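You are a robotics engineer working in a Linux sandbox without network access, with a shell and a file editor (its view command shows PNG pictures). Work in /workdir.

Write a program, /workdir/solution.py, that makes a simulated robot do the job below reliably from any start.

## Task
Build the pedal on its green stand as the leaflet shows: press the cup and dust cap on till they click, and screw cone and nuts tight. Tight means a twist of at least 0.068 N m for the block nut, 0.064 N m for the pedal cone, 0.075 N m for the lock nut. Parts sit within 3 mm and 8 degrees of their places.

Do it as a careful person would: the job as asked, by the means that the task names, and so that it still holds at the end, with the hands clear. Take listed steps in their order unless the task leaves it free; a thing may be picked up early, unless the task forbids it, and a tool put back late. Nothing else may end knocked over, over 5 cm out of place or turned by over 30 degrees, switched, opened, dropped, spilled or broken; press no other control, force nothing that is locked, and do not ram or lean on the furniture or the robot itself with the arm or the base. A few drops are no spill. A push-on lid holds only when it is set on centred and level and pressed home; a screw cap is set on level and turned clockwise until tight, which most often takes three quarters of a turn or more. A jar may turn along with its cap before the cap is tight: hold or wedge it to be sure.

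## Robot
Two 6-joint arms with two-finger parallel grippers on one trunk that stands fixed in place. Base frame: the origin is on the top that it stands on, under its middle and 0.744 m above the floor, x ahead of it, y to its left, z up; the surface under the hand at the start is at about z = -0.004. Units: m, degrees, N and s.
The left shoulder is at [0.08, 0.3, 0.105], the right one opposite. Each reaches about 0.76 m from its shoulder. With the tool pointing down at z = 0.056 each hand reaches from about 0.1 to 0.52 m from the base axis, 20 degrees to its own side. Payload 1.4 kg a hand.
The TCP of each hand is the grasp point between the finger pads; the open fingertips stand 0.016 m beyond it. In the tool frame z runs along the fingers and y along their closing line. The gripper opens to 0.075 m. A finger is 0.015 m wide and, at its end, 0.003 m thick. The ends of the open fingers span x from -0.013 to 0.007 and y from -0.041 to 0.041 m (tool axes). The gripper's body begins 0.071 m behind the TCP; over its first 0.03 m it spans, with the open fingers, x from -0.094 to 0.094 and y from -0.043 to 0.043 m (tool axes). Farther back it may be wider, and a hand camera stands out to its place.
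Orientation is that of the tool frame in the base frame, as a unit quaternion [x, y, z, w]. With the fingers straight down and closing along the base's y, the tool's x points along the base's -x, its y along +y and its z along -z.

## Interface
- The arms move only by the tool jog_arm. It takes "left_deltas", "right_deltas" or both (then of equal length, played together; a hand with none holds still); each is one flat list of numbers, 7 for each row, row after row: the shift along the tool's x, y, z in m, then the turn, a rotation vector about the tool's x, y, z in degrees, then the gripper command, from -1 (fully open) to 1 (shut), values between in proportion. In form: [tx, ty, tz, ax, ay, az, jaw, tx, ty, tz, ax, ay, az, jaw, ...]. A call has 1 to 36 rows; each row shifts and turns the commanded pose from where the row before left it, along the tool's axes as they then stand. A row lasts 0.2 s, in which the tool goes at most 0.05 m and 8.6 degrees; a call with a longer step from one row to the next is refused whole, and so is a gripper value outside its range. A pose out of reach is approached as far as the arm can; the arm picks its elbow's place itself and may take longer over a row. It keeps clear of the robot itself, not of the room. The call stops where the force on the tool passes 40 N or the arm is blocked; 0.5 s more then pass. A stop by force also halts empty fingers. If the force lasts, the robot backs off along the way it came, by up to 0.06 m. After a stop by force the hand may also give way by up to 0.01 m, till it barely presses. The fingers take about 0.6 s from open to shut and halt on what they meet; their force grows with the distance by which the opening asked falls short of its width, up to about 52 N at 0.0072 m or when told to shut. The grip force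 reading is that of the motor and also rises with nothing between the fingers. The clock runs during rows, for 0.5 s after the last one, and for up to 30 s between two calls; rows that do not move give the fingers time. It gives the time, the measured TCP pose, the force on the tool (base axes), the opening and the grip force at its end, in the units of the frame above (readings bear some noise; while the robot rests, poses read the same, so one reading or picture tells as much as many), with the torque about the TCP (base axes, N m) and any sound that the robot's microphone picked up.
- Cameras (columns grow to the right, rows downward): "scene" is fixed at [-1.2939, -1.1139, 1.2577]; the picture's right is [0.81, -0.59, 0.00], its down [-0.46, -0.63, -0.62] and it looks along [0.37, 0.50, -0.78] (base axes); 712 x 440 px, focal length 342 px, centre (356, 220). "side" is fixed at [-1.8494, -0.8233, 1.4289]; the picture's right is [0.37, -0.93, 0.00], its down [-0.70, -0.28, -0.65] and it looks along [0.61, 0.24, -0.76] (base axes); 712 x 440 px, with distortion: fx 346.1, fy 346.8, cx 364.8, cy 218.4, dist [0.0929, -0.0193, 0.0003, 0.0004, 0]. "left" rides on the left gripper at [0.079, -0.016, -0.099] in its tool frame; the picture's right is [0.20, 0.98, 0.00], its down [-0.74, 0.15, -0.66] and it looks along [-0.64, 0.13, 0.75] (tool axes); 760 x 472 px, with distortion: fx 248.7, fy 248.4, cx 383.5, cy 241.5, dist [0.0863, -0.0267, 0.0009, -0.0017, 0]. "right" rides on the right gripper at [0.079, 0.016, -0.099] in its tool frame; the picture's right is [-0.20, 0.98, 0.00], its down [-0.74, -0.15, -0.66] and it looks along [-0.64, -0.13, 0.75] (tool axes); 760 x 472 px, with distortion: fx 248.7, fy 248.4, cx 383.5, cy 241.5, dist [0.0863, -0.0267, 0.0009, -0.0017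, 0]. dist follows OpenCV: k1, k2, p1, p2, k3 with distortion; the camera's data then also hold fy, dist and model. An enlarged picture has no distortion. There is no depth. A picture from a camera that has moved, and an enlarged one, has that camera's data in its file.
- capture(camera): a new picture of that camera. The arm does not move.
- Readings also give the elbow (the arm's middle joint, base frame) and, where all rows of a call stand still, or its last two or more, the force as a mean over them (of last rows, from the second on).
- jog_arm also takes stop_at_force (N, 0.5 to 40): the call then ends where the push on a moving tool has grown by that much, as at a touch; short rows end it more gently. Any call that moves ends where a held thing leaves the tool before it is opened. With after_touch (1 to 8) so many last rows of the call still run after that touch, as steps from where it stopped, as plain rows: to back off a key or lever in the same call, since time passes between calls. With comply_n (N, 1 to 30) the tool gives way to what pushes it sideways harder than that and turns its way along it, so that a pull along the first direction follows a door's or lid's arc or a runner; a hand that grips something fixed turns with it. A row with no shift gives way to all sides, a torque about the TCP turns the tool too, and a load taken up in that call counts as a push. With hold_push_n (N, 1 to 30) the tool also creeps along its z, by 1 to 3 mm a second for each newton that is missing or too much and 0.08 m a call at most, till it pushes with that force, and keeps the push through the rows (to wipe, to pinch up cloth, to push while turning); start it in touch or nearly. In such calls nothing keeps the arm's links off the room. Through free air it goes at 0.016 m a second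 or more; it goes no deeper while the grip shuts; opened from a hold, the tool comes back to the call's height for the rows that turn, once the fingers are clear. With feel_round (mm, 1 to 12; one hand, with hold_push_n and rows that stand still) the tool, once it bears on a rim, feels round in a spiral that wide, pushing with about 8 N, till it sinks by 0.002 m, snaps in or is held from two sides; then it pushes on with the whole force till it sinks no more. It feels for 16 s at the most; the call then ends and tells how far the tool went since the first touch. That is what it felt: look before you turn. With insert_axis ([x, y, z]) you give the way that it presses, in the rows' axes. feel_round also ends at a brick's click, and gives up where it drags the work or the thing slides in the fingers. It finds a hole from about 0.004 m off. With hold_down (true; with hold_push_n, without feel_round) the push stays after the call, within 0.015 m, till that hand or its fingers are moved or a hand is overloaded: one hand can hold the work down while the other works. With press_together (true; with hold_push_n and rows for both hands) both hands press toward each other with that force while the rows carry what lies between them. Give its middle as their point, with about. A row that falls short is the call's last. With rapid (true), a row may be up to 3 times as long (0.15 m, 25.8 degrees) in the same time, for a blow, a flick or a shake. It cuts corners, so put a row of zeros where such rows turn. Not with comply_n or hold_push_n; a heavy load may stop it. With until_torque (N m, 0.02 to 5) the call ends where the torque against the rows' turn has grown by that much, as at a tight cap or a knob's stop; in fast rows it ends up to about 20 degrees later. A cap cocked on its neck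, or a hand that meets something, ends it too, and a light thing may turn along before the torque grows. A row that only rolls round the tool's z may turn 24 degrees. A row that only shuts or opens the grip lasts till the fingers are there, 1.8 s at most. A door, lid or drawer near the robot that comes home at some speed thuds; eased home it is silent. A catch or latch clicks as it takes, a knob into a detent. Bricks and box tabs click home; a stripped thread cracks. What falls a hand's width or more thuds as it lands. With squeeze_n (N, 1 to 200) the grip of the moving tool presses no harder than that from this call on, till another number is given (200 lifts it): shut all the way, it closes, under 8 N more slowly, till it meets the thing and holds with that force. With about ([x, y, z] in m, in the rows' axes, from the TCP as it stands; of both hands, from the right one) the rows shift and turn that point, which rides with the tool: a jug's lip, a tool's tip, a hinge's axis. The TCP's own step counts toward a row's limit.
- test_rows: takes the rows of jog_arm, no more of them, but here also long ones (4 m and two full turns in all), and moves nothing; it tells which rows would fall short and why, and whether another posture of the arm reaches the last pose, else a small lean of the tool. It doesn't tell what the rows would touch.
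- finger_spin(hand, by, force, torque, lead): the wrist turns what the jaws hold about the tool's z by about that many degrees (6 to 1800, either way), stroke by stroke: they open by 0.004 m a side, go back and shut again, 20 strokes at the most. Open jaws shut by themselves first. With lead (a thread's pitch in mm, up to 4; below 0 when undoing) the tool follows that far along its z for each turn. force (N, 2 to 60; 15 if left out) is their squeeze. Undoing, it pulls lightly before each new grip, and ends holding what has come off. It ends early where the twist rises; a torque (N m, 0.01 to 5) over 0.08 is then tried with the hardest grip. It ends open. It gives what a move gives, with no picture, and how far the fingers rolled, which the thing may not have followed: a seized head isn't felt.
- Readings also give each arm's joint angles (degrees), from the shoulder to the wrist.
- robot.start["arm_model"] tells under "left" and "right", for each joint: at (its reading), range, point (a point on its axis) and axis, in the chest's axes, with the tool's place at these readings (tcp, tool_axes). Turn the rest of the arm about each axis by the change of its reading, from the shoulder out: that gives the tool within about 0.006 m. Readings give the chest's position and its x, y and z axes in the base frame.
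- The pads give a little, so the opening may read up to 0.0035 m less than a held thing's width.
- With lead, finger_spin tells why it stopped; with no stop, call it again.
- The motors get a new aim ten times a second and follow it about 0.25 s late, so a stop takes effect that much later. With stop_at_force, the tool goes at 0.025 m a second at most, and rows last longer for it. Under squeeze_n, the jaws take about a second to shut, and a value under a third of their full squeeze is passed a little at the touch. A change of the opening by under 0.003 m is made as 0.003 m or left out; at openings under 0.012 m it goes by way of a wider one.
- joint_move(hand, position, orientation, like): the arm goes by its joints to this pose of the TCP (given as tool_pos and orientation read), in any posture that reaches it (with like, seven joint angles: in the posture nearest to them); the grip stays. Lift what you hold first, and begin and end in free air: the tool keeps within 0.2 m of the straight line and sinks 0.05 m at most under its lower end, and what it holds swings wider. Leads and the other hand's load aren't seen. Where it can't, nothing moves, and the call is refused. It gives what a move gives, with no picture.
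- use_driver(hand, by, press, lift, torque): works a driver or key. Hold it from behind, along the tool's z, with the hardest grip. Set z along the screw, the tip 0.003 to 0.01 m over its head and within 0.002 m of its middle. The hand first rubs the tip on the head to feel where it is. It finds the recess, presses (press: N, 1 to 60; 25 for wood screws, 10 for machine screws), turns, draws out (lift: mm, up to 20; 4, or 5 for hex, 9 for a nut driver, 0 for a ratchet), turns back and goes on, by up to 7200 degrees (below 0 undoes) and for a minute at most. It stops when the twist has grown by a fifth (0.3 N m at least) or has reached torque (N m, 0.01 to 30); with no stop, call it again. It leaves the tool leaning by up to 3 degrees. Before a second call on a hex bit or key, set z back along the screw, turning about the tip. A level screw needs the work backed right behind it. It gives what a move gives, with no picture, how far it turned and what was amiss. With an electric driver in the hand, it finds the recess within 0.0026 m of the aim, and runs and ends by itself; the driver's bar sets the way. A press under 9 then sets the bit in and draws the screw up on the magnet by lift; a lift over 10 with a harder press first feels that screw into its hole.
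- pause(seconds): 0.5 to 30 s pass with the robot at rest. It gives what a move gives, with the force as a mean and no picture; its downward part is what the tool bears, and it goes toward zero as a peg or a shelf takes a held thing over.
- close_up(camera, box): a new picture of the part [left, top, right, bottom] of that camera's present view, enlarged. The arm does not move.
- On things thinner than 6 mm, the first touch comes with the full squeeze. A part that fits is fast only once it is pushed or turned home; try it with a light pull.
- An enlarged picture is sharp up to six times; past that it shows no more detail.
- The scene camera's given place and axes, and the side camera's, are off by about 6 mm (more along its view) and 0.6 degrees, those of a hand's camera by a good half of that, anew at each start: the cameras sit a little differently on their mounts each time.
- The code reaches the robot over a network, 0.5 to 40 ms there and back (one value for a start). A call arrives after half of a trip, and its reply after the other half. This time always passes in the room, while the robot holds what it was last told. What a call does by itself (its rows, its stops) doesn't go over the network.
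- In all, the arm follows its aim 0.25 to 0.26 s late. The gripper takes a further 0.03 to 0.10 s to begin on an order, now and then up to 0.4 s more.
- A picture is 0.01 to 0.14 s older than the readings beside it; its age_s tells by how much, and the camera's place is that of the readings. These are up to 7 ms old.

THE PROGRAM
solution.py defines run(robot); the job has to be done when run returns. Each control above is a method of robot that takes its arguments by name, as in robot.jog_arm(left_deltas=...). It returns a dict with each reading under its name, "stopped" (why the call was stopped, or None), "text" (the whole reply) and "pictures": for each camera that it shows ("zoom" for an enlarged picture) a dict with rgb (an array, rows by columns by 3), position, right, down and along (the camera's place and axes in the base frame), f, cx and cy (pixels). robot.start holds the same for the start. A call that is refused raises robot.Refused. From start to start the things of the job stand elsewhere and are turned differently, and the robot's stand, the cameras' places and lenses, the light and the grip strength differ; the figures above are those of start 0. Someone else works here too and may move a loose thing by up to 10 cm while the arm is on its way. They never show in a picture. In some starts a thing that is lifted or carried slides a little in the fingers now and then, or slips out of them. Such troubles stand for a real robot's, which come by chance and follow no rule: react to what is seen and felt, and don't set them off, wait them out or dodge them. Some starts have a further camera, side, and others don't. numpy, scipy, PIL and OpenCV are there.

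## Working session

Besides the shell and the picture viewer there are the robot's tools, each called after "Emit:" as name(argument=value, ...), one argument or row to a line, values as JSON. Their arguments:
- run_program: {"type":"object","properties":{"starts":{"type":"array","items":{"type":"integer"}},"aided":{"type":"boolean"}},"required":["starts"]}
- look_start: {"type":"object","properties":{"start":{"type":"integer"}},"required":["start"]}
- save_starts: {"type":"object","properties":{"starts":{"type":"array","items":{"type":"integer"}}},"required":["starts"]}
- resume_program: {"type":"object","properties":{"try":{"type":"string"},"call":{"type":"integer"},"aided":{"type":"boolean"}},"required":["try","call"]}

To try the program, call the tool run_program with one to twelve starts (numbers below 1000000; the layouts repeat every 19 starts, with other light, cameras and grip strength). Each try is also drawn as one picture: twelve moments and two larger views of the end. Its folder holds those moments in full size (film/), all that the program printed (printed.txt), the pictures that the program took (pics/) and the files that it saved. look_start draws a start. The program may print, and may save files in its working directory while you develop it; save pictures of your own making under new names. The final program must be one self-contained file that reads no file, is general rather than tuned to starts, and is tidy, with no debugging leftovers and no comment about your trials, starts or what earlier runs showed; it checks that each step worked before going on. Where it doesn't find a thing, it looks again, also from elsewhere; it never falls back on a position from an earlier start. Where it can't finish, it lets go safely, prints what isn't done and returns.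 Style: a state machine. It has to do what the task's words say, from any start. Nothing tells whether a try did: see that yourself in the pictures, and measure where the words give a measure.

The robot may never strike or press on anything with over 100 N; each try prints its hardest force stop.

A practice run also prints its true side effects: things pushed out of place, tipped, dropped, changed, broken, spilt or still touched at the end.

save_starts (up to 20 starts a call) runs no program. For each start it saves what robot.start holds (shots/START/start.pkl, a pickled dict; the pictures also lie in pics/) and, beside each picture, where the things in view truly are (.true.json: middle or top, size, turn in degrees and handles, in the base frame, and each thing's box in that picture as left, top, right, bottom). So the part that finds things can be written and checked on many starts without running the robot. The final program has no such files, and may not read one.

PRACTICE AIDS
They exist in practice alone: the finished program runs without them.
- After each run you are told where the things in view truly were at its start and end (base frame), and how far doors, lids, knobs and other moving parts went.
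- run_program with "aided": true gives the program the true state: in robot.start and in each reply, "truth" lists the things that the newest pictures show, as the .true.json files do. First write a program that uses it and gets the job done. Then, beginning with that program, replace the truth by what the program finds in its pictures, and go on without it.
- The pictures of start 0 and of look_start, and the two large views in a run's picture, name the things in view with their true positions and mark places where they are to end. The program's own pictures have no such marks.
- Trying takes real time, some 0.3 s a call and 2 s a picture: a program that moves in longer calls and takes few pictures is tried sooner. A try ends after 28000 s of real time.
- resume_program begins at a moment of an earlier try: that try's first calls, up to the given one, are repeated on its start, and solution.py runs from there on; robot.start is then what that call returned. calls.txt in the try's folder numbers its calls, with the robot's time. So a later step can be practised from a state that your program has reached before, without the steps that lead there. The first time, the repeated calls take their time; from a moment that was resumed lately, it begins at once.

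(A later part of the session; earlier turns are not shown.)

Emit:
run_program(
  starts=[255,261,262,263,265,266,267,268,270,271,272,273],
)

```text
start 255: the program ran to its end; ended at 1943 s after 1616 calls; force stops 0; side effects: none; picture: runs/046_start255/film.png
truly, at the start (base frame, m): chrome barrel middle [0.592, 0.045, 0.045], turned -168.0 degrees; tread block middle [0.649, 0.104, 0.045], turned -156.0 degrees; tread block middle [0.778, 0.184, 0.005], turned 86.0 degrees; end plate middle [0.606, 0.145, 0.015], turned -168.0 degrees; copper washer middle [0.353, 0.085, 0.015], turned -168.0 degrees; block nut middle [0.689, 0.189, 0.015], turned -168.0 degrees; pedal cup middle [0.372, -0.003, 0.016], turned -168.0 degrees; dust cap middle [0.182, -0.046, 0.006], turned -107.0 degrees; pedal stand middle [0.469, 0.069, 0.088], turned -168.0 degrees; rubber-block footpedal board middle [0.469, 0.069, 0.006], turned -168.0 degrees; leaflet middle [0.572, -0.158, 0.126], turned -169.0 degrees
truly, at the end (base frame, m): chrome barrel middle [0.472, 0.07, 0.101], turned 172.0 degrees; tread block middle [0.513, 0.173, 0.045], turned -106.0 degrees; tread block middle [0.778, 0.184, 0.005], turned 86.0 degrees; end plate middle [0.608, 0.146, 0.015], turned -168.0 degrees; ball cage middle [0.316, -0.015, 0.015], turned -168.0 degrees; copper washer middle [0.355, 0.086, 0.015], turned -168.0 degrees; block nut middle [0.691, 0.189, 0.015], turned -168.0 degrees; pedal cup middle [0.374, -0.002, 0.016], turned -168.0 degrees; pedal cone middle [0.257, -0.027, 0.015], turned -168.0 degrees; lock nut middle [0.297, 0.073, 0.014], turned -168.0 degrees; dust cap middle [0.182, -0.046, 0.006], turned -107.0 degrees; pedal stand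 middle [0.473, 0.07, 0.088], turned -168.0 degrees; leaflet middle [0.572, -0.158, 0.126], turned -169.0 degrees; rubber-block footpedal board middle [0.471, 0.07, 0.006], turned -168.0 degrees
The barrel is in place.
PICK: the left arm cannot reach
PICK: the left arm has fallen short
PUT_ON: the tread block has slid in the fingers
PUT_ON: the tread block does not slide down
PUT_ON: the tread block does not slide down
PUT_ON: the tread block does not slide down
PUT_ON: the tread block does not slide down
PUT_ON: the tread block does not slide down
PUT_ON: the tread block does not slide down
PUT_ON: the tread block has slid in the fingers
PUT_ON: the tread block does not slide down
PUT_ON: the tread block does not go on
PUT_ON: the left arm has fallen short
PUT_ON: the left arm has fallen short
Not done: tread block, tread block, end plate, block nut, block nut, cup, ball cage, cone, washer, lock nut, dust cap

start 261: the program ran to its end; ended at 3037 s after 2110 calls; force stops 0; side effects: none; picture: runs/046_start261/film.png
truly, at the start (base frame, m): chrome barrel middle [0.349, 0.173, 0.042], turned -98.0 degrees; tread block middle [0.195, 0.029, 0.042], turned -152.0 degrees; tread block middle [0.475, 0.264, 0.004], turned 75.0 degrees; end plate middle [0.26, 0.221, 0.013], turned -98.0 degrees; block nut middle [0.297, 0.307, 0.012], turned -98.0 degrees; pedal cup middle [0.37, -0.039, 0.009], turned 67.0 degrees; dust cap middle [0.38, -0.173, 0.003], turned 71.0 degrees; pedal stand middle [0.283, 0.066, 0.085], turned -98.0 degrees; rubber-block footpedal board middle [0.283, 0.066, 0.003], turned -98.0 degrees; green work shorts middle [0.381, 0.574, 0.024], its own corners (two of the hem, then the upper outer ends) [[0.398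, 0.617, -0.008], [0.269, 0.627, -0.008], [0.255, 0.523, -0.004], [0.398, 0.477, -0.007]], the middle of its top edge [0.304, 0.564, -0.008], 18% lying open; leaflet middle [0.548, 0.031, 0.123], turned -96.0 degrees
truly, at the end (base frame, m): chrome barrel middle [0.284, 0.067, 0.098], turned -99.0 degrees; tread block middle [0.287, 0.093, 0.098], turned 174.0 degrees; tread block middle [0.281, 0.042, 0.098], turned 172.0 degrees; end plate middle [0.284, 0.068, 0.14], turned -98.0 degrees; block nut middle [0.287, 0.093, 0.144], turned 137.0 degrees; block nut middle [0.28, 0.042, 0.144], turned 90.0 degrees; pedal cup middle [0.284, 0.067, 0.143], turned 22.0 degrees; dust cap middle [0.284, 0.067, 0.158], turned 161.0 degrees; pedal stand middle [0.284, 0.067, 0.085], turned -98.0 degrees; rubber-block footpedal board middle [0.283, 0.067, 0.003], turned -98.0 degrees; leaflet middle [0.547, 0.03, 0.123], turned -96.0 degrees
The barrel is in place.
The tread block is in place.
The tread block is in place.
The end plate is in place.
The block nut is in place.
The block nut is in place.
The cup is in place.
The ball cage is in place.
The cone is in place.
The washer is in place.
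The lock nut is in place.
The dust cap is in place.
The pedal is built.

start 262: the program ran to its end; ended at 3291 s after 2344 calls; force stops 0; side effects: none; picture: runs/046_start262/film.png
truly, at the start (base frame, m): chrome barrel middle [0.415, 0.18, 0.044], turned -125.0 degrees; tread block middle [0.454, 0.154, 0.044], turned 72.0 degrees; tread block middle [0.333, 0.37, 0.032], turned 73.0 degrees; end plate middle [0.357, 0.263, 0.014], turned -125.0 degrees; block nut middle [0.43, 0.323, 0.013], turned -125.0 degrees; block nut middle [0.389, 0.351, 0.013], turned -125.0 degrees; pedal cup middle [0.427, 0.042, -0.001], turned 40.0 degrees; dust cap middle [0.262, -0.205, 0.005], turned 68.0 degrees; pedal stand middle [0.308, 0.115, 0.086], turned -125.0 degrees; rubber-block footpedal board middle [0.308, 0.115, 0.005], turned -125.0 degrees; leaflet middle [0.507, -0.062, 0.125], turned -129.0 degrees; green work shorts middle [0.626, 0.522, 0.025], its own corners (two of the hem, then the upper outer ends) [[0.661, 0.553, -0.007], [0.55, 0.621, -0.007], [0.49, 0.535, -0.002], [0.597, 0.429, -0.006]], the middle of its top edge [0.552, 0.549, -0.007], 18% lying open
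truly, at the end (base frame, m): chrome barrel middle [0.308, 0.115, 0.1], turned -151.0 degrees; tread block middle [0.323, 0.136, 0.1], turned 51.0 degrees; tread block middle [0.294, 0.093, 0.1], turned 55.0 degrees; end plate middle [0.308, 0.115, 0.141], turned -126.0 degrees; block nut middle [0.294, 0.094, 0.146], turned 170.0 degrees; block nut middle [0.324, 0.136, 0.146], turned -88.0 degrees; pedal cup middle [0.309, 0.115, 0.144], turned 67.0 degrees; dust cap middle [0.309, 0.115, 0.159], turned 54.0 degrees; pedal stand middle [0.309, 0.115, 0.086], turned -125.0 degrees; rubber-block footpedal board middle [0.308, 0.115, 0.005], turned -125.0 degrees; leaflet middle [0.507, -0.062, 0.125], turned -129.0 degrees
The barrel is in place.
The tread block is in place.
The tread block is in place.
The end plate is in place.
The block nut is in place.
PUT_ON: the block nut has slid in the fingers
The block nut is in place.
The cup is in place.
The ball cage is in place.
The cone is in place.
The washer is in place.
The lock nut is in place.
The dust cap is in place.
The pedal is built.

start 263: the program ran to its end; ended at 3133 s after 2256 calls; force stops 0; side effects: none; picture: runs/046_start263/film.png
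truly, at the start (base frame, m): chrome barrel middle [0.439, 0.12, 0.046], turned -101.0 degrees; tread block middle [0.285, -0.039, 0.046], turned 110.0 degrees; tread block middle [0.413, 0.324, 0.034], turned -66.0 degrees; end plate middle [0.353, 0.173, 0.017], turned -101.0 degrees; ball cage middle [0.384, -0.159, 0.016], turned -101.0 degrees; block nut middle [0.395, 0.256, 0.016], turned -101.0 degrees; block nut middle [0.345, 0.266, 0.016], turned -101.0 degrees; pedal cup middle [0.438, -0.03, 0.013], turned 139.0 degrees; pedal cone middle [0.372, -0.218, 0.016], turned -101.0 degrees; dust cap middle [0.253, -0.273, 0.007], turned 123.0 degrees; leaflet middle [0.596, -0.128, 0.127], turned -94.0 degrees; green work shorts middle [0.493, 0.519, 0.028], its own corners (two of the hem, then the upper outer ends) [[0.512, 0.561, -0.004], [0.383, 0.578, -0.004], [0.364, 0.475, 0.0], [0.504, 0.421, -0.004]], the middle of its top edge [0.415, 0.513, -0.004], 18% lying open; pedal stand middle [0.368, 0.017, 0.089], turned -101.0 degrees; rubber-block footpedal board middle [0.368, 0.017, 0.007], turned -101.0 degrees; nose spring middle [0.358, -0.317, -0.262], turned -101.0 degrees; saddle spring middle [0.277, -0.296, -0.258], turned -101.0 degrees
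truly, at the end (base frame, m): chrome barrel middle [0.369, 0.016, 0.102], turned -99.0 degrees; tread block middle [0.374, 0.041, 0.102], turned 168.0 degrees; tread block middle [0.363, -0.01, 0.102], turned 170.0 degrees; end plate middle [0.368, 0.016, 0.143], turned -102.0 degrees; ball cage middle [0.369, 0.015, 0.149], turned -55.0 degrees; copper washer middle [0.369, 0.016, 0.162], turned -43.0 degrees; block nut middle [0.374, 0.041, 0.148], turned -13.0 degrees; block nut middle [0.363, -0.01, 0.148], turned -162.0 degrees; pedal cup middle [0.369, 0.016, 0.147], turned 119.0 degrees; pedal cone middle [0.369, 0.016, 0.156], turned -42.0 degrees; dust cap middle [0.369, 0.016, 0.161], turned 117.0 degrees; pedal stand middle [0.369, 0.016, 0.089], turned -102.0 degrees; rubber-block footpedal board middle [0.368, 0.016, 0.007], turned -101.0 degrees; leaflet middle [0.596, -0.128, 0.127], turned -94.0 degrees
The barrel is in place.
PUT_ON: the tread block has slid in the fingers
The tread block is in place.
The tread block is in place.
The end plate is in place.
The block nut is in place.
FIX: the left arm was stopped: stopped in row 3 (left hand): the held thing left the tool; the commanded pose is now the measured one
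The block nut is in place.
The cup is in place.
The ball cage is in place.
The cone is in place.
The washer is in place.
FIX: the left arm was stopped: stopped in row 4 (left hand): the held thing left the tool; the commanded pose is now the measured one
The lock nut is in place.
The dust cap is in place.
The pedal is built.

start 265: the program ran to its end; ended at 3434 s after 2424 calls; force stops 0; side effects: none; picture: runs/046_start265/film.png
truly, at the start (base frame, m): chrome barrel middle [0.425, 0.106, 0.045], turned -98.0 degrees; tread block middle [0.272, 0.01, 0.045], turned 15.0 degrees; tread block middle [0.384, 0.322, 0.033], turned -137.0 degrees; end plate middle [0.336, 0.155, 0.015], turned -98.0 degrees; ball cage middle [0.383, -0.176, 0.015], turned -98.0 degrees; block nut middle [0.374, 0.24, 0.015], turned -98.0 degrees; block nut middle [0.325, 0.248, 0.015], turned -98.0 degrees; pedal cup middle [0.432, -0.06, 0.012], turned -96.0 degrees; pedal cone middle [0.375, -0.235, 0.015], turned -98.0 degrees; dust cap middle [0.331, -0.225, 0.018], turned 51.0 degrees; green work shorts middle [0.46, 0.507, 0.027], its own corners (two of the hem, then the upper outer ends) [[0.477, 0.55, -0.005], [0.347, 0.561, -0.005], [0.333, 0.457, -0.001], [0.476, 0.41, -0.005]], the middle of its top edge [0.382, 0.498, -0.005], 18% lying open; pedal stand middle [0.359, 0.0, 0.088], turned -98.0 degrees; rubber-block footpedal board middle [0.359, 0.0, 0.006], turned -98.0 degrees; leaflet middle [0.621, -0.013, 0.126], turned -108.0 degrees; nose spring middle [0.365, -0.335, -0.263], turned -98.0 degrees; saddle spring middle [0.284, -0.318, -0.259], turned -98.0 degrees
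truly, at the end (base frame, m): chrome barrel middle [0.367, 0.003, 0.101], turned -112.0 degrees; tread block middle [0.357, -0.021, 0.101], turned 85.0 degrees; tread block middle [0.377, 0.027, 0.101], turned 66.0 degrees; end plate middle [0.367, 0.004, 0.142], turned -112.0 degrees; block nut middle [0.377, 0.027, 0.147], turned 131.0 degrees; block nut middle [0.357, -0.021, 0.147], turned 123.0 degrees; pedal cup middle [0.367, 0.003, 0.145], turned -83.0 degrees; dust cap middle [0.367, 0.003, 0.16], turned 34.0 degrees; pedal stand middle [0.367, 0.003, 0.088], turned -112.0 degrees; rubber-block footpedal board middle [0.36, -0.001, 0.006], turned -98.0 degrees; green work shorts middle [0.46, 0.507, 0.027], its own corners (two of the hem, then the upper outer ends) [[0.477, 0.55, -0.005], [0.347, 0.561, -0.005], [0.333, 0.457, -0.001], [0.476, 0.41, -0.005]], the middle of its top edge [0.382, 0.498, -0.005], 18% lying open
The barrel is in place.
The tread block is in place.
The tread block is in place.
The end plate is in place.
The block nut is in place.
FIX: the left arm cannot swing round the block nut
The block nut is in place.
The cup is in place.
The ball cage is in place.
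The cone is in place.
The washer is in place.
The lock nut is in place.
PICK: the dust cap is not where it was
The dust cap is in place.
The pedal is built.

start 266: the program ran to its end; ended at 3265 s after 2341 calls; force stops 0; side effects: none; picture: runs/046_start266/film.png
truly, at the start (base frame, m): chrome barrel middle [0.477, 0.16, 0.05], turned -131.0 degrees; tread block middle [0.503, 0.237, 0.05], turned -54.0 degrees; tread block middle [0.622, 0.206, 0.038], turned -144.0 degrees; end plate middle [0.429, 0.249, 0.021], turned -131.0 degrees; ball cage middle [0.29, -0.055, 0.02], turned -131.0 degrees; block nut middle [0.507, 0.3, 0.02], turned -131.0 degrees; block nut middle [0.469, 0.333, 0.02], turned -131.0 degrees; pedal cup middle [0.409, 0.052, 0.017], turned -1.0 degrees; pedal cone middle [0.25, -0.1, 0.02], turned -131.0 degrees; dust cap middle [0.212, -0.184, 0.011], turned -3.0 degrees; pedal stand middle [0.364, 0.106, 0.093], turned -131.0 degrees; rubber-block footpedal board middle [0.364, 0.106, 0.011], turned -131.0 degrees; leaflet middle [0.524, -0.121, 0.131], turned -129.0 degrees; green work shorts middle [0.723, 0.478, 0.032], its own corners (two of the hem, then the upper outer ends) [[0.761, 0.506, 0.0], [0.657, 0.584, 0.0], [0.589, 0.505, 0.004], [0.684, 0.388, 0.0]], the middle of its top edge [0.653, 0.513, 0.0], 18% lying open; reflector bracket middle [0.303, 0.239, -0.257], turned 139.0 degrees; saddle top middle [0.367, 0.11, -0.202], turned -131.0 degrees
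truly, at the end (base frame, m): chrome barrel middle [0.365, 0.106, 0.106], turned -140.0 degrees; tread block middle [0.381, 0.125, 0.106], turned -42.0 degrees; tread block middle [0.347, 0.086, 0.106], turned -131.0 degrees; end plate middle [0.364, 0.106, 0.147], turned -132.0 degrees; block nut middle [0.347, 0.086, 0.152], turned 93.0 degrees; block nut middle [0.382, 0.125, 0.152], turned -66.0 degrees; pedal cup middle [0.364, 0.106, 0.151], turned 13.0 degrees; dust cap middle [0.364, 0.106, 0.165], turned -32.0 degrees; pedal stand middle [0.364, 0.106, 0.093], turned -131.0 degrees; rubber-block footpedal board middle [0.364, 0.106, 0.011], turned -131.0 degrees; leaflet middle [0.524, -0.121, 0.131], turned -129.0 degrees
The barrel is in place.
The tread block is in place.
The tread block is in place.
The end plate is in place.
The block nut is in place.
The block nut is in place.
The cup is in place.
The ball cage is in place.
The cone is in place.
The washer is in place.
The lock nut is in place.
The dust cap is in place.
The pedal is built.

start 267: the program ran to its end; ended at 3336 s after 2521 calls; force stops 0; side effects: none; picture: runs/046_start267/film.png
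truly, at the start (base frame, m): chrome barrel middle [0.378, 0.21, 0.044], turned -87.0 degrees; tread block middle [0.25, 0.024, 0.044], turned -172.0 degrees; tread block middle [0.24, 0.406, 0.032], turned -109.0 degrees; end plate middle [0.282, 0.24, 0.015], turned -87.0 degrees; ball cage middle [0.393, -0.075, 0.014], turned -87.0 degrees; block nut middle [0.302, 0.331, 0.014], turned -87.0 degrees; pedal cup middle [0.437, 0.084, 0.011], turned 33.0 degrees; pedal cone middle [0.396, -0.135, 0.014], turned -87.0 degrees; dust cap middle [0.334, -0.238, 0.005], turned 87.0 degrees; pedal stand middle [0.334, 0.093, 0.087], turned -87.0 degrees; rubber-block footpedal board middle [0.334, 0.093, 0.005], turned -87.0 degrees; leaflet middle [0.596, 0.111, 0.125], turned -80.0 degrees; green work shorts middle [0.334, 0.61, 0.026], its own corners (two of the hem, then the upper outer ends) [[0.342, 0.655, -0.006], [0.213, 0.64, -0.006], [0.219, 0.536, -0.002], [0.369, 0.518, -0.005]], the middle of its top edge [0.26, 0.585, -0.006], 18% lying open; nose spring middle [0.406, -0.234, -0.264], turned -87.0 degrees; saddle spring middle [0.322, -0.233, -0.26], turned -87.0 degrees; saddle spring middle [0.242, -0.237, -0.26], turned -87.0 degrees
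truly, at the end (base frame, m): chrome barrel middle [0.334, 0.093, 0.1], turned -80.0 degrees; tread block middle [0.333, 0.118, 0.1], turned -177.0 degrees; tread block middle [0.335, 0.066, 0.1], turned 93.0 degrees; end plate middle [0.335, 0.093, 0.142], turned -87.0 degrees; block nut middle [0.333, 0.118, 0.146], turned 131.0 degrees; block nut middle [0.336, 0.067, 0.146], turned 63.0 degrees; pedal cup middle [0.335, 0.093, 0.145], turned 64.0 degrees; dust cap middle [0.335, 0.093, 0.16], turned 121.0 degrees; pedal stand middle [0.335, 0.093, 0.087], turned -87.0 degrees; rubber-block footpedal board middle [0.334, 0.093, 0.005], turned -87.0 degrees; leaflet middle [0.596, 0.111, 0.125], turned -80.0 degrees
The barrel is in place.
PUT_ON: the tread block does not go on
The tread block is in place.
The tread block is in place.
The end plate is in place.
The block nut is in place.
The block nut is in place.
The cup is in place.
The ball cage is in place.
The cone is in place.
The washer is in place.
The lock nut is in place.
The dust cap is in place.
The pedal is built.

start 268: the program ran to its end; ended at 3004 s after 2153 calls; force stops 1, the hardest at 108 N; side effects: none; picture: runs/046_start268/film.png
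truly, at the start (base frame, m): chrome barrel middle [0.444, 0.179, 0.046], turned -129.0 degrees; tread block middle [0.271, 0.16, 0.046], turned 14.0 degrees; tread block middle [0.548, 0.23, 0.046], turned 169.0 degrees; end plate middle [0.392, 0.265, 0.016], turned -129.0 degrees; ball cage middle [0.267, -0.044, 0.016], turned -129.0 degrees; block nut middle [0.467, 0.32, 0.016], turned -129.0 degrees; block nut middle [0.428, 0.351, 0.016], turned -129.0 degrees; pedal cup middle [0.34, 0.012, 0.013], turned -109.0 degrees; dust cap middle [0.065, -0.055, 0.007], turned -95.0 degrees; pedal stand middle [0.333, 0.12, 0.089], turned -129.0 degrees; rubber-block footpedal board middle [0.333, 0.12, 0.007], turned -129.0 degrees; leaflet middle [0.54, -0.08, 0.127], turned -125.0 degrees; green work shorts middle [0.675, 0.508, 0.028], its own corners (two of the hem, then the upper outer ends) [[0.712, 0.537, -0.004], [0.605, 0.61, -0.004], [0.54, 0.528, 0.0], [0.64, 0.416, -0.004]], the middle of its top edge [0.603, 0.539, -0.004], 18% lying open; sprung saddle board middle [0.318, 0.132, -0.28], turned -129.0 degrees
truly, at the end (base frame, m): chrome barrel middle [0.334, 0.12, 0.102], turned -149.0 degrees; tread block middle [0.35, 0.14, 0.102], turned 48.0 degrees; tread block middle [0.317, 0.099, 0.102], turned 140.0 degrees; end plate middle [0.333, 0.12, 0.143], turned -129.0 degrees; ball cage middle [0.333, 0.12, 0.149], turned -109.0 degrees; copper washer middle [0.333, 0.12, 0.162], turned -96.0 degrees; block nut middle [0.317, 0.1, 0.148], turned 138.0 degrees; block nut middle [0.35, 0.14, 0.148], turned -63.0 degrees; pedal cup middle [0.334, 0.12, 0.146], turned -130.0 degrees; pedal cone middle [0.334, 0.12, 0.156], turned -67.0 degrees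; lock nut middle [0.334, 0.12, 0.166], turned -68.0 degrees; dust cap middle [0.334, 0.12, 0.161], turned 166.0 degrees; pedal stand middle [0.334, 0.12, 0.089], turned -129.0 degrees; rubber-block footpedal board middle [0.333, 0.12, 0.007], turned -129.0 degrees; leaflet middle [0.54, -0.08, 0.127], turned -125.0 degrees
The barrel is in place.
The tread block is in place.
PUT_ON: the tread block has slid in the fingers
The tread block is in place.
The end plate is in place.
The block nut is in place.
The block nut is in place.
The cup is in place.
The ball cage is in place.
The cone is in place.
The washer is in place.
The lock nut is in place.
The dust cap is in place.
The pedal is built.

start 270: the program ran to its end; ended at 3028 s after 2141 calls; force stops 0; side effects: none; picture: runs/046_start270/film.png
truly, at the start (base frame, m): chrome barrel middle [0.483, 0.143, 0.05], turned -143.0 degrees; tread block middle [0.274, 0.17, 0.05], turned 159.0 degrees; tread block middle [0.61, 0.235, 0.05], turned -7.0 degrees; end plate middle [0.454, 0.24, 0.02], turned -143.0 degrees; ball cage middle [0.255, -0.028, 0.02], turned -143.0 degrees; block nut middle [0.541, 0.274, 0.02], turned -143.0 degrees; block nut middle [0.511, 0.314, 0.02], turned -143.0 degrees; pedal cup middle [0.343, -0.019, 0.017], turned 148.0 degrees; dust cap middle [0.116, -0.057, 0.011], turned 132.0 degrees; pedal stand middle [0.361, 0.114, 0.093], turned -143.0 degrees; rubber-block footpedal board middle [0.361, 0.114, 0.011], turned -143.0 degrees; leaflet middle [0.595, -0.057, 0.131], turned -149.0 degrees; green work shorts middle [0.79, 0.403, 0.032], its own corners (two of the hem, then the upper outer ends) [[0.833, 0.422, -0.001], [0.748, 0.52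, -0.001], [0.665, 0.457, 0.004], [0.733, 0.323, 0.0]], the middle of its top edge [0.728, 0.451, -0.001], 18% lying open; nose spring middle [0.13, -0.128, -0.258], turned -143.0 degrees; sprung saddle board middle [0.349, 0.13, -0.276], turned -143.0 degrees; spring cup middle [0.186, -0.086, -0.275], turned -143.0 degrees
truly, at the end (base frame, m): chrome barrel middle [0.361, 0.114, 0.106], turned -142.0 degrees; tread block middle [0.34, 0.099, 0.106], turned 127.0 degrees; tread block middle [0.382, 0.129, 0.106], turned -56.0 degrees; end plate middle [0.361, 0.114, 0.147], turned -144.0 degrees; copper washer middle [0.361, 0.114, 0.165], turned -117.0 degrees; block nut middle [0.382, 0.13, 0.152], turned -87.0 degrees; block nut middle [0.34, 0.099, 0.152], turned 129.0 degrees; pedal cup middle [0.361, 0.114, 0.15], turned 168.0 degrees; dust cap middle [0.361, 0.114, 0.165], turned -151.0 degrees; pedal stand middle [0.361, 0.114, 0.093], turned -143.0 degrees; rubber-block footpedal board middle [0.361, 0.114, 0.011], turned -143.0 degrees; leaflet middle [0.595, -0.057, 0.131], turned -149.0 degrees
The barrel is in place.
The tread block is in place.
The tread block is in place.
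The end plate is in place.
The block nut is in place.
The block nut is in place.
The cup is in place.
The ball cage is in place.
The cone is in place.
The washer is in place.
The lock nut is in place.
The dust cap is in place.
The pedal is built.

start 271: the program ran to its end; ended at 3063 s after 2190 calls; force stops 0; side effects: none; picture: runs/046_start271/film.png
truly, at the start (base frame, m): chrome barrel middle [0.47, 0.156, 0.046], turned -125.0 degrees; tread block middle [0.518, 0.156, 0.046], turned 11.0 degrees; tread block middle [0.602, 0.317, 0.034], turned -49.0 degrees; end plate middle [0.412, 0.239, 0.016], turned -125.0 degrees; ball cage middle [0.305, -0.077, 0.016], turned -125.0 degrees; block nut middle [0.485, 0.298, 0.016], turned -125.0 degrees; block nut middle [0.444, 0.327, 0.016], turned -125.0 degrees; pedal cup middle [0.473, 0.06, 0.013], turned 65.0 degrees; pedal cone middle [0.27, -0.125, 0.016], turned -125.0 degrees; dust cap middle [0.192, -0.123, 0.019], turned 140.0 degrees; pedal stand middle [0.362, 0.091, 0.089], turned -125.0 degrees; rubber-block footpedal board middle [0.362, 0.091, 0.007], turned -125.0 degrees; leaflet middle [0.546, -0.129, 0.127], turned -124.0 degrees; green work shorts middle [0.682, 0.497, 0.028], its own corners (two of the hem, then the upper outer ends) [[0.717, 0.528, -0.004], [0.607, 0.596, -0.004], [0.547, 0.51, 0.0], [0.653, 0.403, -0.004]], the middle of its top edge [0.609, 0.524, -0.004], 18% lying open; saddle spring middle [0.151, -0.158, -0.258], turned -125.0 degrees
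truly, at the end (base frame, m): chrome barrel middle [0.362, 0.091, 0.102], turned -132.0 degrees; tread block middle [0.346, 0.07, 0.102], turned 54.0 degrees; tread block middle [0.377, 0.111, 0.102], turned -124.0 degrees; end plate middle [0.362, 0.091, 0.143], turned -126.0 degrees; block nut middle [0.347, 0.07, 0.148], turned 115.0 degrees; block nut middle [0.377, 0.112, 0.148], turned 116.0 degrees; pedal cup middle [0.362, 0.091, 0.146], turned 51.0 degrees; dust cap middle [0.362, 0.091, 0.161], turned 179.0 degrees; pedal stand middle [0.362, 0.091, 0.089], turned -126.0 degrees; rubber-block footpedal board middle [0.362, 0.091, 0.007], turned -125.0 degrees; leaflet middle [0.546, -0.129, 0.127], turned -124.0 degrees
The barrel is in place.
The tread block is in place.
The tread block is in place.
The end plate is in place.
The block nut is in place.
The block nut is in place.
The cup is in place.
The ball cage is in place.
The cone is in place.
The washer is in place.
The lock nut is in place.
The dust cap is in place.
The pedal is built.

start 272: the program ran to its end; ended at 3165 s after 2265 calls; force stops 1, the hardest at 40 N; side effects: none; picture: runs/046_start272/film.png
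truly, at the start (base frame, m): chrome barrel middle [0.454, 0.168, 0.048], turned -140.0 degrees; tread block middle [0.386, 0.198, 0.048], turned -49.0 degrees; tread block middle [0.406, 0.415, 0.01], turned -139.0 degrees; end plate middle [0.419, 0.263, 0.018], turned -140.0 degrees; block nut middle [0.503, 0.302, 0.017], turned -140.0 degrees; block nut middle [0.471, 0.34, 0.017], turned -140.0 degrees; dust cap middle [0.113, -0.037, 0.021], turned 130.0 degrees; pedal stand middle [0.334, 0.131, 0.09], turned -140.0 degrees; rubber-block footpedal board middle [0.334, 0.131, 0.008], turned -140.0 degrees; leaflet middle [0.469, -0.12, 0.128], turned -133.0 degrees; green work shorts middle [0.744, 0.446, 0.029], its own corners (two of the hem, then the upper outer ends) [[0.785, 0.468, -0.003], [0.694, 0.561, -0.003], [0.615, 0.492, 0.001], [0.692, 0.363, -0.002]], the middle of its top edge [0.679, 0.491, -0.003], 18% lying open
truly, at the end (base frame, m): chrome barrel middle [0.334, 0.131, 0.104], turned -162.0 degrees; tread block middle [0.353, 0.148, 0.103], turned -50.0 degrees; tread block middle [0.313, 0.115, 0.103], turned 40.0 degrees; end plate middle [0.335, 0.132, 0.145], turned -139.0 degrees; ball cage middle [0.334, 0.131, 0.15], turned -115.0 degrees; block nut middle [0.314, 0.115, 0.149], turned 129.0 degrees; block nut middle [0.354, 0.148, 0.149], turned -80.0 degrees; pedal cup middle [0.334, 0.131, 0.148], turned -33.0 degrees; pedal cone middle [0.334, 0.131, 0.157], turned -65.0 degrees; lock nut middle [0.334, 0.131, 0.167], turned -125.0 degrees; dust cap middle [0.334, 0.131, 0.163], turned -174.0 degrees; pedal stand middle [0.334, 0.131, 0.09], turned -140.0 degrees; leaflet middle [0.469, -0.12, 0.128], turned -133.0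 degrees; rubber-block footpedal board middle [0.334, 0.131, 0.008], turned -140.0 degrees
The barrel is in place.
The tread block is in place.
The tread block is in place.
The end plate is in place.
The block nut is in place.
The block nut is in place.
FIX: the cup has not gone home
The cup is in place.
The ball cage is in place.
The cone is in place.
The washer is in place.
The lock nut is in place.
The dust cap is in place.
The pedal is built.

start 273: the program ran to its end; ended at 3219 s after 2457 calls; force stops 0; side effects: none; picture: runs/046_start273/film.png
truly, at the start (base frame, m): chrome barrel middle [0.426, 0.172, 0.044], turned -122.0 degrees; tread block middle [0.261, 0.186, 0.044], turned 52.0 degrees; tread block middle [0.524, 0.282, 0.044], turned 127.0 degrees; end plate middle [0.363, 0.252, 0.014], turned -122.0 degrees; ball cage middle [0.277, -0.071, 0.014], turned -122.0 degrees; block nut middle [0.431, 0.315, 0.014], turned -122.0 degrees; block nut middle [0.389, 0.341, 0.014], turned -122.0 degrees; pedal cup middle [0.361, -0.009, 0.011], turned -24.0 degrees; pedal cone middle [0.245, -0.122, 0.014], turned -122.0 degrees; dust cap middle [0.064, -0.152, 0.005], turned -72.0 degrees; pedal stand middle [0.323, 0.1, 0.087], turned -122.0 degrees; rubber-block footpedal board middle [0.323, 0.1, 0.005], turned -122.0 degrees; green work shorts middle [0.615, 0.527, 0.026], its own corners (two of the hem, then the upper outer ends) [[0.647, 0.56, -0.006], [0.533, 0.62, -0.007], [0.479, 0.531, -0.002], [0.592, 0.431, -0.006]], the middle of its top edge [0.54, 0.549, -0.006], 18% lying open; leaflet middle [0.531, -0.046, 0.125], turned -119.0 degrees; nose spring middle [0.197, -0.21, -0.264], turned -122.0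 degrees; saddle spring middle [0.129, -0.162, -0.26], turned -122.0 degrees
truly, at the end (base frame, m): chrome barrel middle [0.323, 0.1, 0.1], turned -120.0 degrees; tread block middle [0.309, 0.078, 0.1], turned 58.0 degrees; tread block middle [0.336, 0.122, 0.1], turned 57.0 degrees; end plate middle [0.323, 0.1, 0.141], turned -122.0 degrees; ball cage middle [0.323, 0.1, 0.147], turned -105.0 degrees; block nut middle [0.309, 0.078, 0.146], turned 118.0 degrees; block nut middle [0.337, 0.122, 0.146], turned 128.0 degrees; pedal cup middle [0.323, 0.1, 0.144], turned -11.0 degrees; dust cap middle [0.323, 0.1, 0.159], turned -33.0 degrees; pedal stand middle [0.323, 0.1, 0.087], turned -122.0 degrees; rubber-block footpedal board middle [0.323, 0.1, 0.005], turned -122.0 degrees; leaflet middle [0.531, -0.046, 0.125], turned -119.0 degrees
The barrel is in place.
The tread block is in place.
The tread block is in place.
The end plate is in place.
The block nut is in place.
The block nut is in place.
The cup is in place.
The ball cage is in place.
The cone is in place.
The washer is in place.
The lock nut is in place.
PUT_ON: the dust cap does not go on
The dust cap is in place.
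The pedal is built.
```

```bash
cd /workdir; grep -n -i "stop\|108" runs/046_start268/calls.txt | cut -c1-260 | grep -i "stopped\|force" | head; sed -n 1,3p runs/046_start268/calls.txt | cut -c1-250; cat dev/pat.py dev/pc.py; ls runs/046_start268
```

```text
1 7.8 s jog_arm
2 9.1 s jog_arm
3 9.8 s joint_move
"""pat.py RUN: where the recoveries of a final run are (picture numbers near them)"""
import sys,glob,os,re
run=sys.argv[1]
calls=[l.split() for l in open(f'/workdir/runs/{run}/calls.txt')]
pics=sorted(int(os.path.basename(f).split('_')[0]) for f in glob.glob(f'/workdir/runs/{run}/pics/*.png'))
pics=[p for p in pics if p>0]
s=''.join({'jog_arm':'j','joint_move':'M','close_up':'z','capture':'C','pause':'p','test_rows':'t'}.get(c[3],'?') for c in calls)
idx=[i for i,c in enumerate(s) if c in 'zC']
print(len(idx),len(pics))
a,b=map(int,sys.argv[2:4])
print(''.join(c+(f'[{i+1}:{calls[i][1].split(".")[0]}]' if (i+1)%40==0 else '') for i,c in enumerate(s) if a<=i<b))
"""pc.py RUN a-b,c cols scale: montage of a final run's pictures by call number"""
import sys,glob,cv2,numpy as np,json,os
run=sys.argv[1]; R=[tuple(map(int,(x+"-"+x).split("-")[:2])) for x in sys.argv[2].split(",")]; cols=int(sys.argv[3]); sc=float(sys.argv[4])
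calls=[l.split() for l in open(f'/workdir/runs/{run}/calls.txt')]
fs=[f for n,f in sorted((int(os.path.basename(f).split('_')[0]),f) for f in glob.glob(f'/workdir/runs/{run}/pics/*.png')) if n>0]
idx=[int(c[0]) for c in calls if c[3] in('close_up','capture')]
print(len(fs),len(idx))
ims=[]
for n,f in zip(idx,fs):
    if not any(a<=n<=b for a,b in R): continue
    im=cv2.imread(f); j=json.load(open(f[:-3]+'json'))
    if j['down'][2]>0: im=im[::-1,::-1]
    im=cv2.resize(np.ascontiguousarray(im),(int(760*sc),int(472*sc)),interpolation=cv2.INTER_AREA); cv2.putText(im,str(n),(4,18),0,.6,(0,255,255),2); ims.append(im)
while len(ims)%cols: ims.append(0*ims[0])
cv2.imwrite('/workdir/pics/'+(sys.argv[5] if len(sys.argv)>5 else 'm')+'.png',np.vstack([np.hstack(ims[i:i+cols]) for i in range(0,len(ims),cols)])); print(len(ims))
calls.txt
film
film.png
pics
printed.txt
solution.py
```

```bash
cd /workdir; for r in 268 272 265; do echo $r $(grep joint_move runs/046_start$r/calls.txt | awk '{print $1":"$2}'); done; grep -n "take_bearings" src/*.py; cat runs/046_start268/printed.txt | head -5
```

```text
268 3:9.8 5:18.5 856:1212.9 903:1271.3
272 3:10.7 5:18.0 1327:1892.7 1401:1989.3
265 3:9.9 6:20.1
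src/f_arm.py:233:    def take_bearings(self):
src/h_cell.py:115:                    arm.take_bearings()
src/h_cell.py:118:                    arm.take_bearings()
src/h_cell.py:162:        arm.take_bearings()
The barrel is in place.
The tread block is in place.
PUT_ON: the tread block has slid in the fingers
The tread block is in place.
The end plate is in place.
```

```bash
cd /workdir; python3 dev/pat.py 046_start268 540 910; awk 'NR>=560 && NR<=860 {printf "%s:%s%.1f ", $1, substr($4,1,1), $2-p} {p=$2} END {print ""}' runs/046_start268/calls.txt | sed 's/:c/:\nZ/g' | cut -c1-250
```

```text
546 546
zjzzjzzjjzztjtjzjtjz[560:758]tjzjjjjjjzjzjjjztjzjtjzpzztjjjzzjzzjjjjj[600:800]jzzjjjjjjzzjjjjjjzzjzzjzzjzzjjzztjjtjzjz[640:838]tjzjjzjzzpzjjjjjjjjjjjzjjjjjjjzjjjjjzjjj[680:908]jjzjjjjjjjzjzjjjjjjjjjjzjzjjjjjjjjjjjzjj[720:972]jjjjzjjjjjzjjjjjjjzjjjjjzjjjjjjjzjjjjjjj[760:1063]zjjjjzjjjjzjzjjjjjjjjjjjzjzjjjjjjjjjjjjz[800:1131]jzjjjjjjjjjzjzjjjjjjjjjjjjzjzjjjjjjjjjjp[840:1190]pjjzjjjjjppjjjtMjzjtjztjzjtjztjjzjjjjjjz[880:1244]jjjjjjzjjjjjjzjjjztjztMjzztjzz
560:
Z0.0 561:t0.2 562:j1.5 563:
Z0.1 564:j1.4 565:j0.9 566:j1.0 567:j0.9 568:j0.9 569:j0.9 570:
Z0.0 571:j1.1 572:
Z0.0 573:j2.7 574:j1.5 575:j3.4 576:
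Z0.0 577:t0.4 578:j3.3 579:
Z0.0 580:j1.9 581:t1.9 582:j4.9 583:
Z0.1 584:p1.0 585:
Z0.0 586:
Z0.0 587:t0.9 588:j1.9 589:j1.0 590:j0.9 591:
Z0.0 592:
Z0.0 593:j2.0 594:
Z0.0 595:
Z0.1 596:j1.7 597:j0.9 598:j0.9 599:j1.0 600:j1.0 601:j0.9 602:
Z0.0 603:
Z0.0 604:j1.7 605:j1.0 606:j0.9 607:j0.9 608:j0.9 609:j0.9 610:
Z0.1 611:
Z0.0 612:j1.9 613:j0.9 614:j1.1 615:j1.0 616:j0.9 617:j0.9 618:
Z0.0 619:
Z0.1 620:j1.5 621:
Z0.0 622:
Z0.0 623:j1.7 624:
Z0.0 625:
Z0.0 626:j1.8 627:
Z0.0 628:
Z0.0 629:j2.0 630:j1.5 631:
Z0.1 632:
Z0.0 633:t3.2 634:j4.9 635:j1.1 636:t0.3 637:j3.9 638:
Z0.0 639:j1.6 640:
Z0.0 641:t0.5 642:j1.7 643:
Z0.0 644:j1.7 645:j3.1 646:
Z0.0 647:j5.7 648:
Z0.1 649:
Z0.5 650:p1.0 651:
Z0.0 652:j1.4 653:j1.8 654:j1.3 655:j1.4 656:j1.3 657:j1.3 658:j1.3 659:j1.4 660:j1.3 661:j1.3 662:j4.9 663:
Z0.1 664:j1.7 665:j0.9 666:j1.0 667:j1.3 668:j4.8 669:j1.3 670:j5.0 671:
Z0.0 672:j1.4 673:j1.5 674:j4.8 675:j1.1 676:j4.9 677:
Z0.1 678:j1.3 679:j1.3 680:j4.8 681:j1.3 682:j4.9 683:
Z0.0 684:j1.4 685:j1.3 686:j1.3 687:j1.3 688:j4.8 689:j1.3 690:j4.9 691:
Z0.0 692:j2.2 693:
Z0.0 694:j1.4 695:j1.1 696:j1.3 697:j1.4 698:j1.3 699:j1.3 700:j1.3 701:j1.4 702:j1.1 703:j4.9 704:
Z0.0 705:j2.2 706:
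Z0.1 707:j1.3 708:j1.3 709:j1.1 710:j1.6 711:j1.3 712:j1.5 713:j1.3 714:j1.4 715:j1.3 716:j1.1 717:j4.9 718:
Z0.1 719:j1.3 720:j1.3 721:j1.5 722:j4.6 723:j1.1 724:j4.9 725:
Z0.1 726:j1.3 727:j1.5 728:j4.5 729:j1.4 730:j4.9 731:
Z0.0 732:j1.5 733:j1.5 734:j0.9 735:j1.8 736:j4.8 737:j1.3 738:j4.9 739:
Z0.0 740:j1.3 741:j1.6 742:j4.5 743:j1.3 744:j5.0 745:
Z0.0 746:j1.3 747:j1.3 748:j1.3 749:j1.6 750:j4.7 751:j1.3 752:j5.2 753:
Z0.0 754:j1.7 755:j1.4 756:j1.3 757:j2.0 758:j5.0 759:j0.9 760:j5.1 761:
Z0.0 762:j2.1 763:j4.6 764:j1.1 765:j4.9 766:
Z0.1 767:j1.9 768:j4.5 769:j1.4 770:j4.9 771:
Z0.0 772:j2.1 773:
Z0.0 774:j1.8 775:j1.4 776:j1.3 777:j1.5 778:j1.3 779:j1.3 780:j1.4 781:j1.3 782:j1.4 783:j1.4 784:j4.9 785:
Z0.0 786:j2.2 787:
Z0.0 788:j1.7 789:j1.3 790:j1.4 791:j1.3 792:j1.5 793:j1.3 794:j1.4 795:j1.3 796:j1.3 797:j1.3 798:j1.4 799:j4.9 800:
Z0.0 801:j2.2 802:
Z0.0 803:j1.9 804:j1.5 805:j1.8 806:j1.4 807:j1.3 808:j1.3 809:j1.8 810:j1.4 811:j4.9 812:
Z0.0 813:j2.1 814:
Z0.0 815:j1.8 816:j1.3 817:j1.3 818:j1.1 819:j1.6 820:j1.3 821:j1.3 822:j1.3 823:j1.5 824:j1.3 825:j1.1 826:j5.0 827:
Z0.0 828:j2.0 829:
Z0.0 830:j1.7 831:j1.3 832:j1.4 833:j1.1 834:j1.5 835:j1.3 836:j1.5 837:j1.3 838:j1.3 839:j1.3 840:p1.0 841:p1.1 842:j1.3 843:j4.9 844:
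Z0.0 845:j1.8 846:j1.3 847:j1.3 848:j1.1 849:j1.6 850:p1.0 851:p1.0 852:j1.3 853:j2.5 854:j1.8 855:t0.1 856:j0.7 857:j2.6 858:
Z0.0 859:j1.9 860:t0.3 
```

```bash
cd /workdir; python3 dev/pc.py 046_start268 646-800 5 0.42 a; python3 dev/pat.py 046_start265 860 1360
```

```text
546 546
25
594 594
jztjzztjjzztjjjjjjjz[880:1271]zjjjjjjzzjjjjjjzzjjjjjjzzjjjjjjzzjjjjjjz[920:1304]zjjjjjjzzjzzjzzjzzjzzjzzjzzjjjjjjzzjjjjj[960:1333]jzzjjjjjjzzjjjjjjzzjjjjjjzzjjjjjjzzjjjjj[1000:1366]jzzjzzjzzjzzjjzztjjtjzjjjztjjjzjjzjzzpzj[1040:1410]jjjjjjjjjjjzjjjjjjzjjjjjjjzjjjjjzjjjjjjj[1080:1485]zjjjjjjzjjjjpjjpjtjjzztjjtjztjjjjztjjjzj[1120:1548]jzjzzjjjjjjjjjjjzjjjjjjjzjjjjjjjzjjjjjzj[1160:1619]jjjjzjjjjjjzjjjjjjjzjzjjjjjjjjjzjzjjjjjj[1200:1687]jjjzjzjjjjjjjjjzjzjjjjjjjjjzjzjjjjjjjzjz[1240:1748]jjjjjjjjjzjzjjjjjjjjjzjzjjjjjjjjjzjzjjjj[1280:1804]jjjjjzjzjjjjjjppjjzjzjjppjppjppjjjtjtjzt[1320:1864]jtjztjjtjzjjjztjjjzjjjjjjjjtjtjztjjtjzjj[1360:1938]
```

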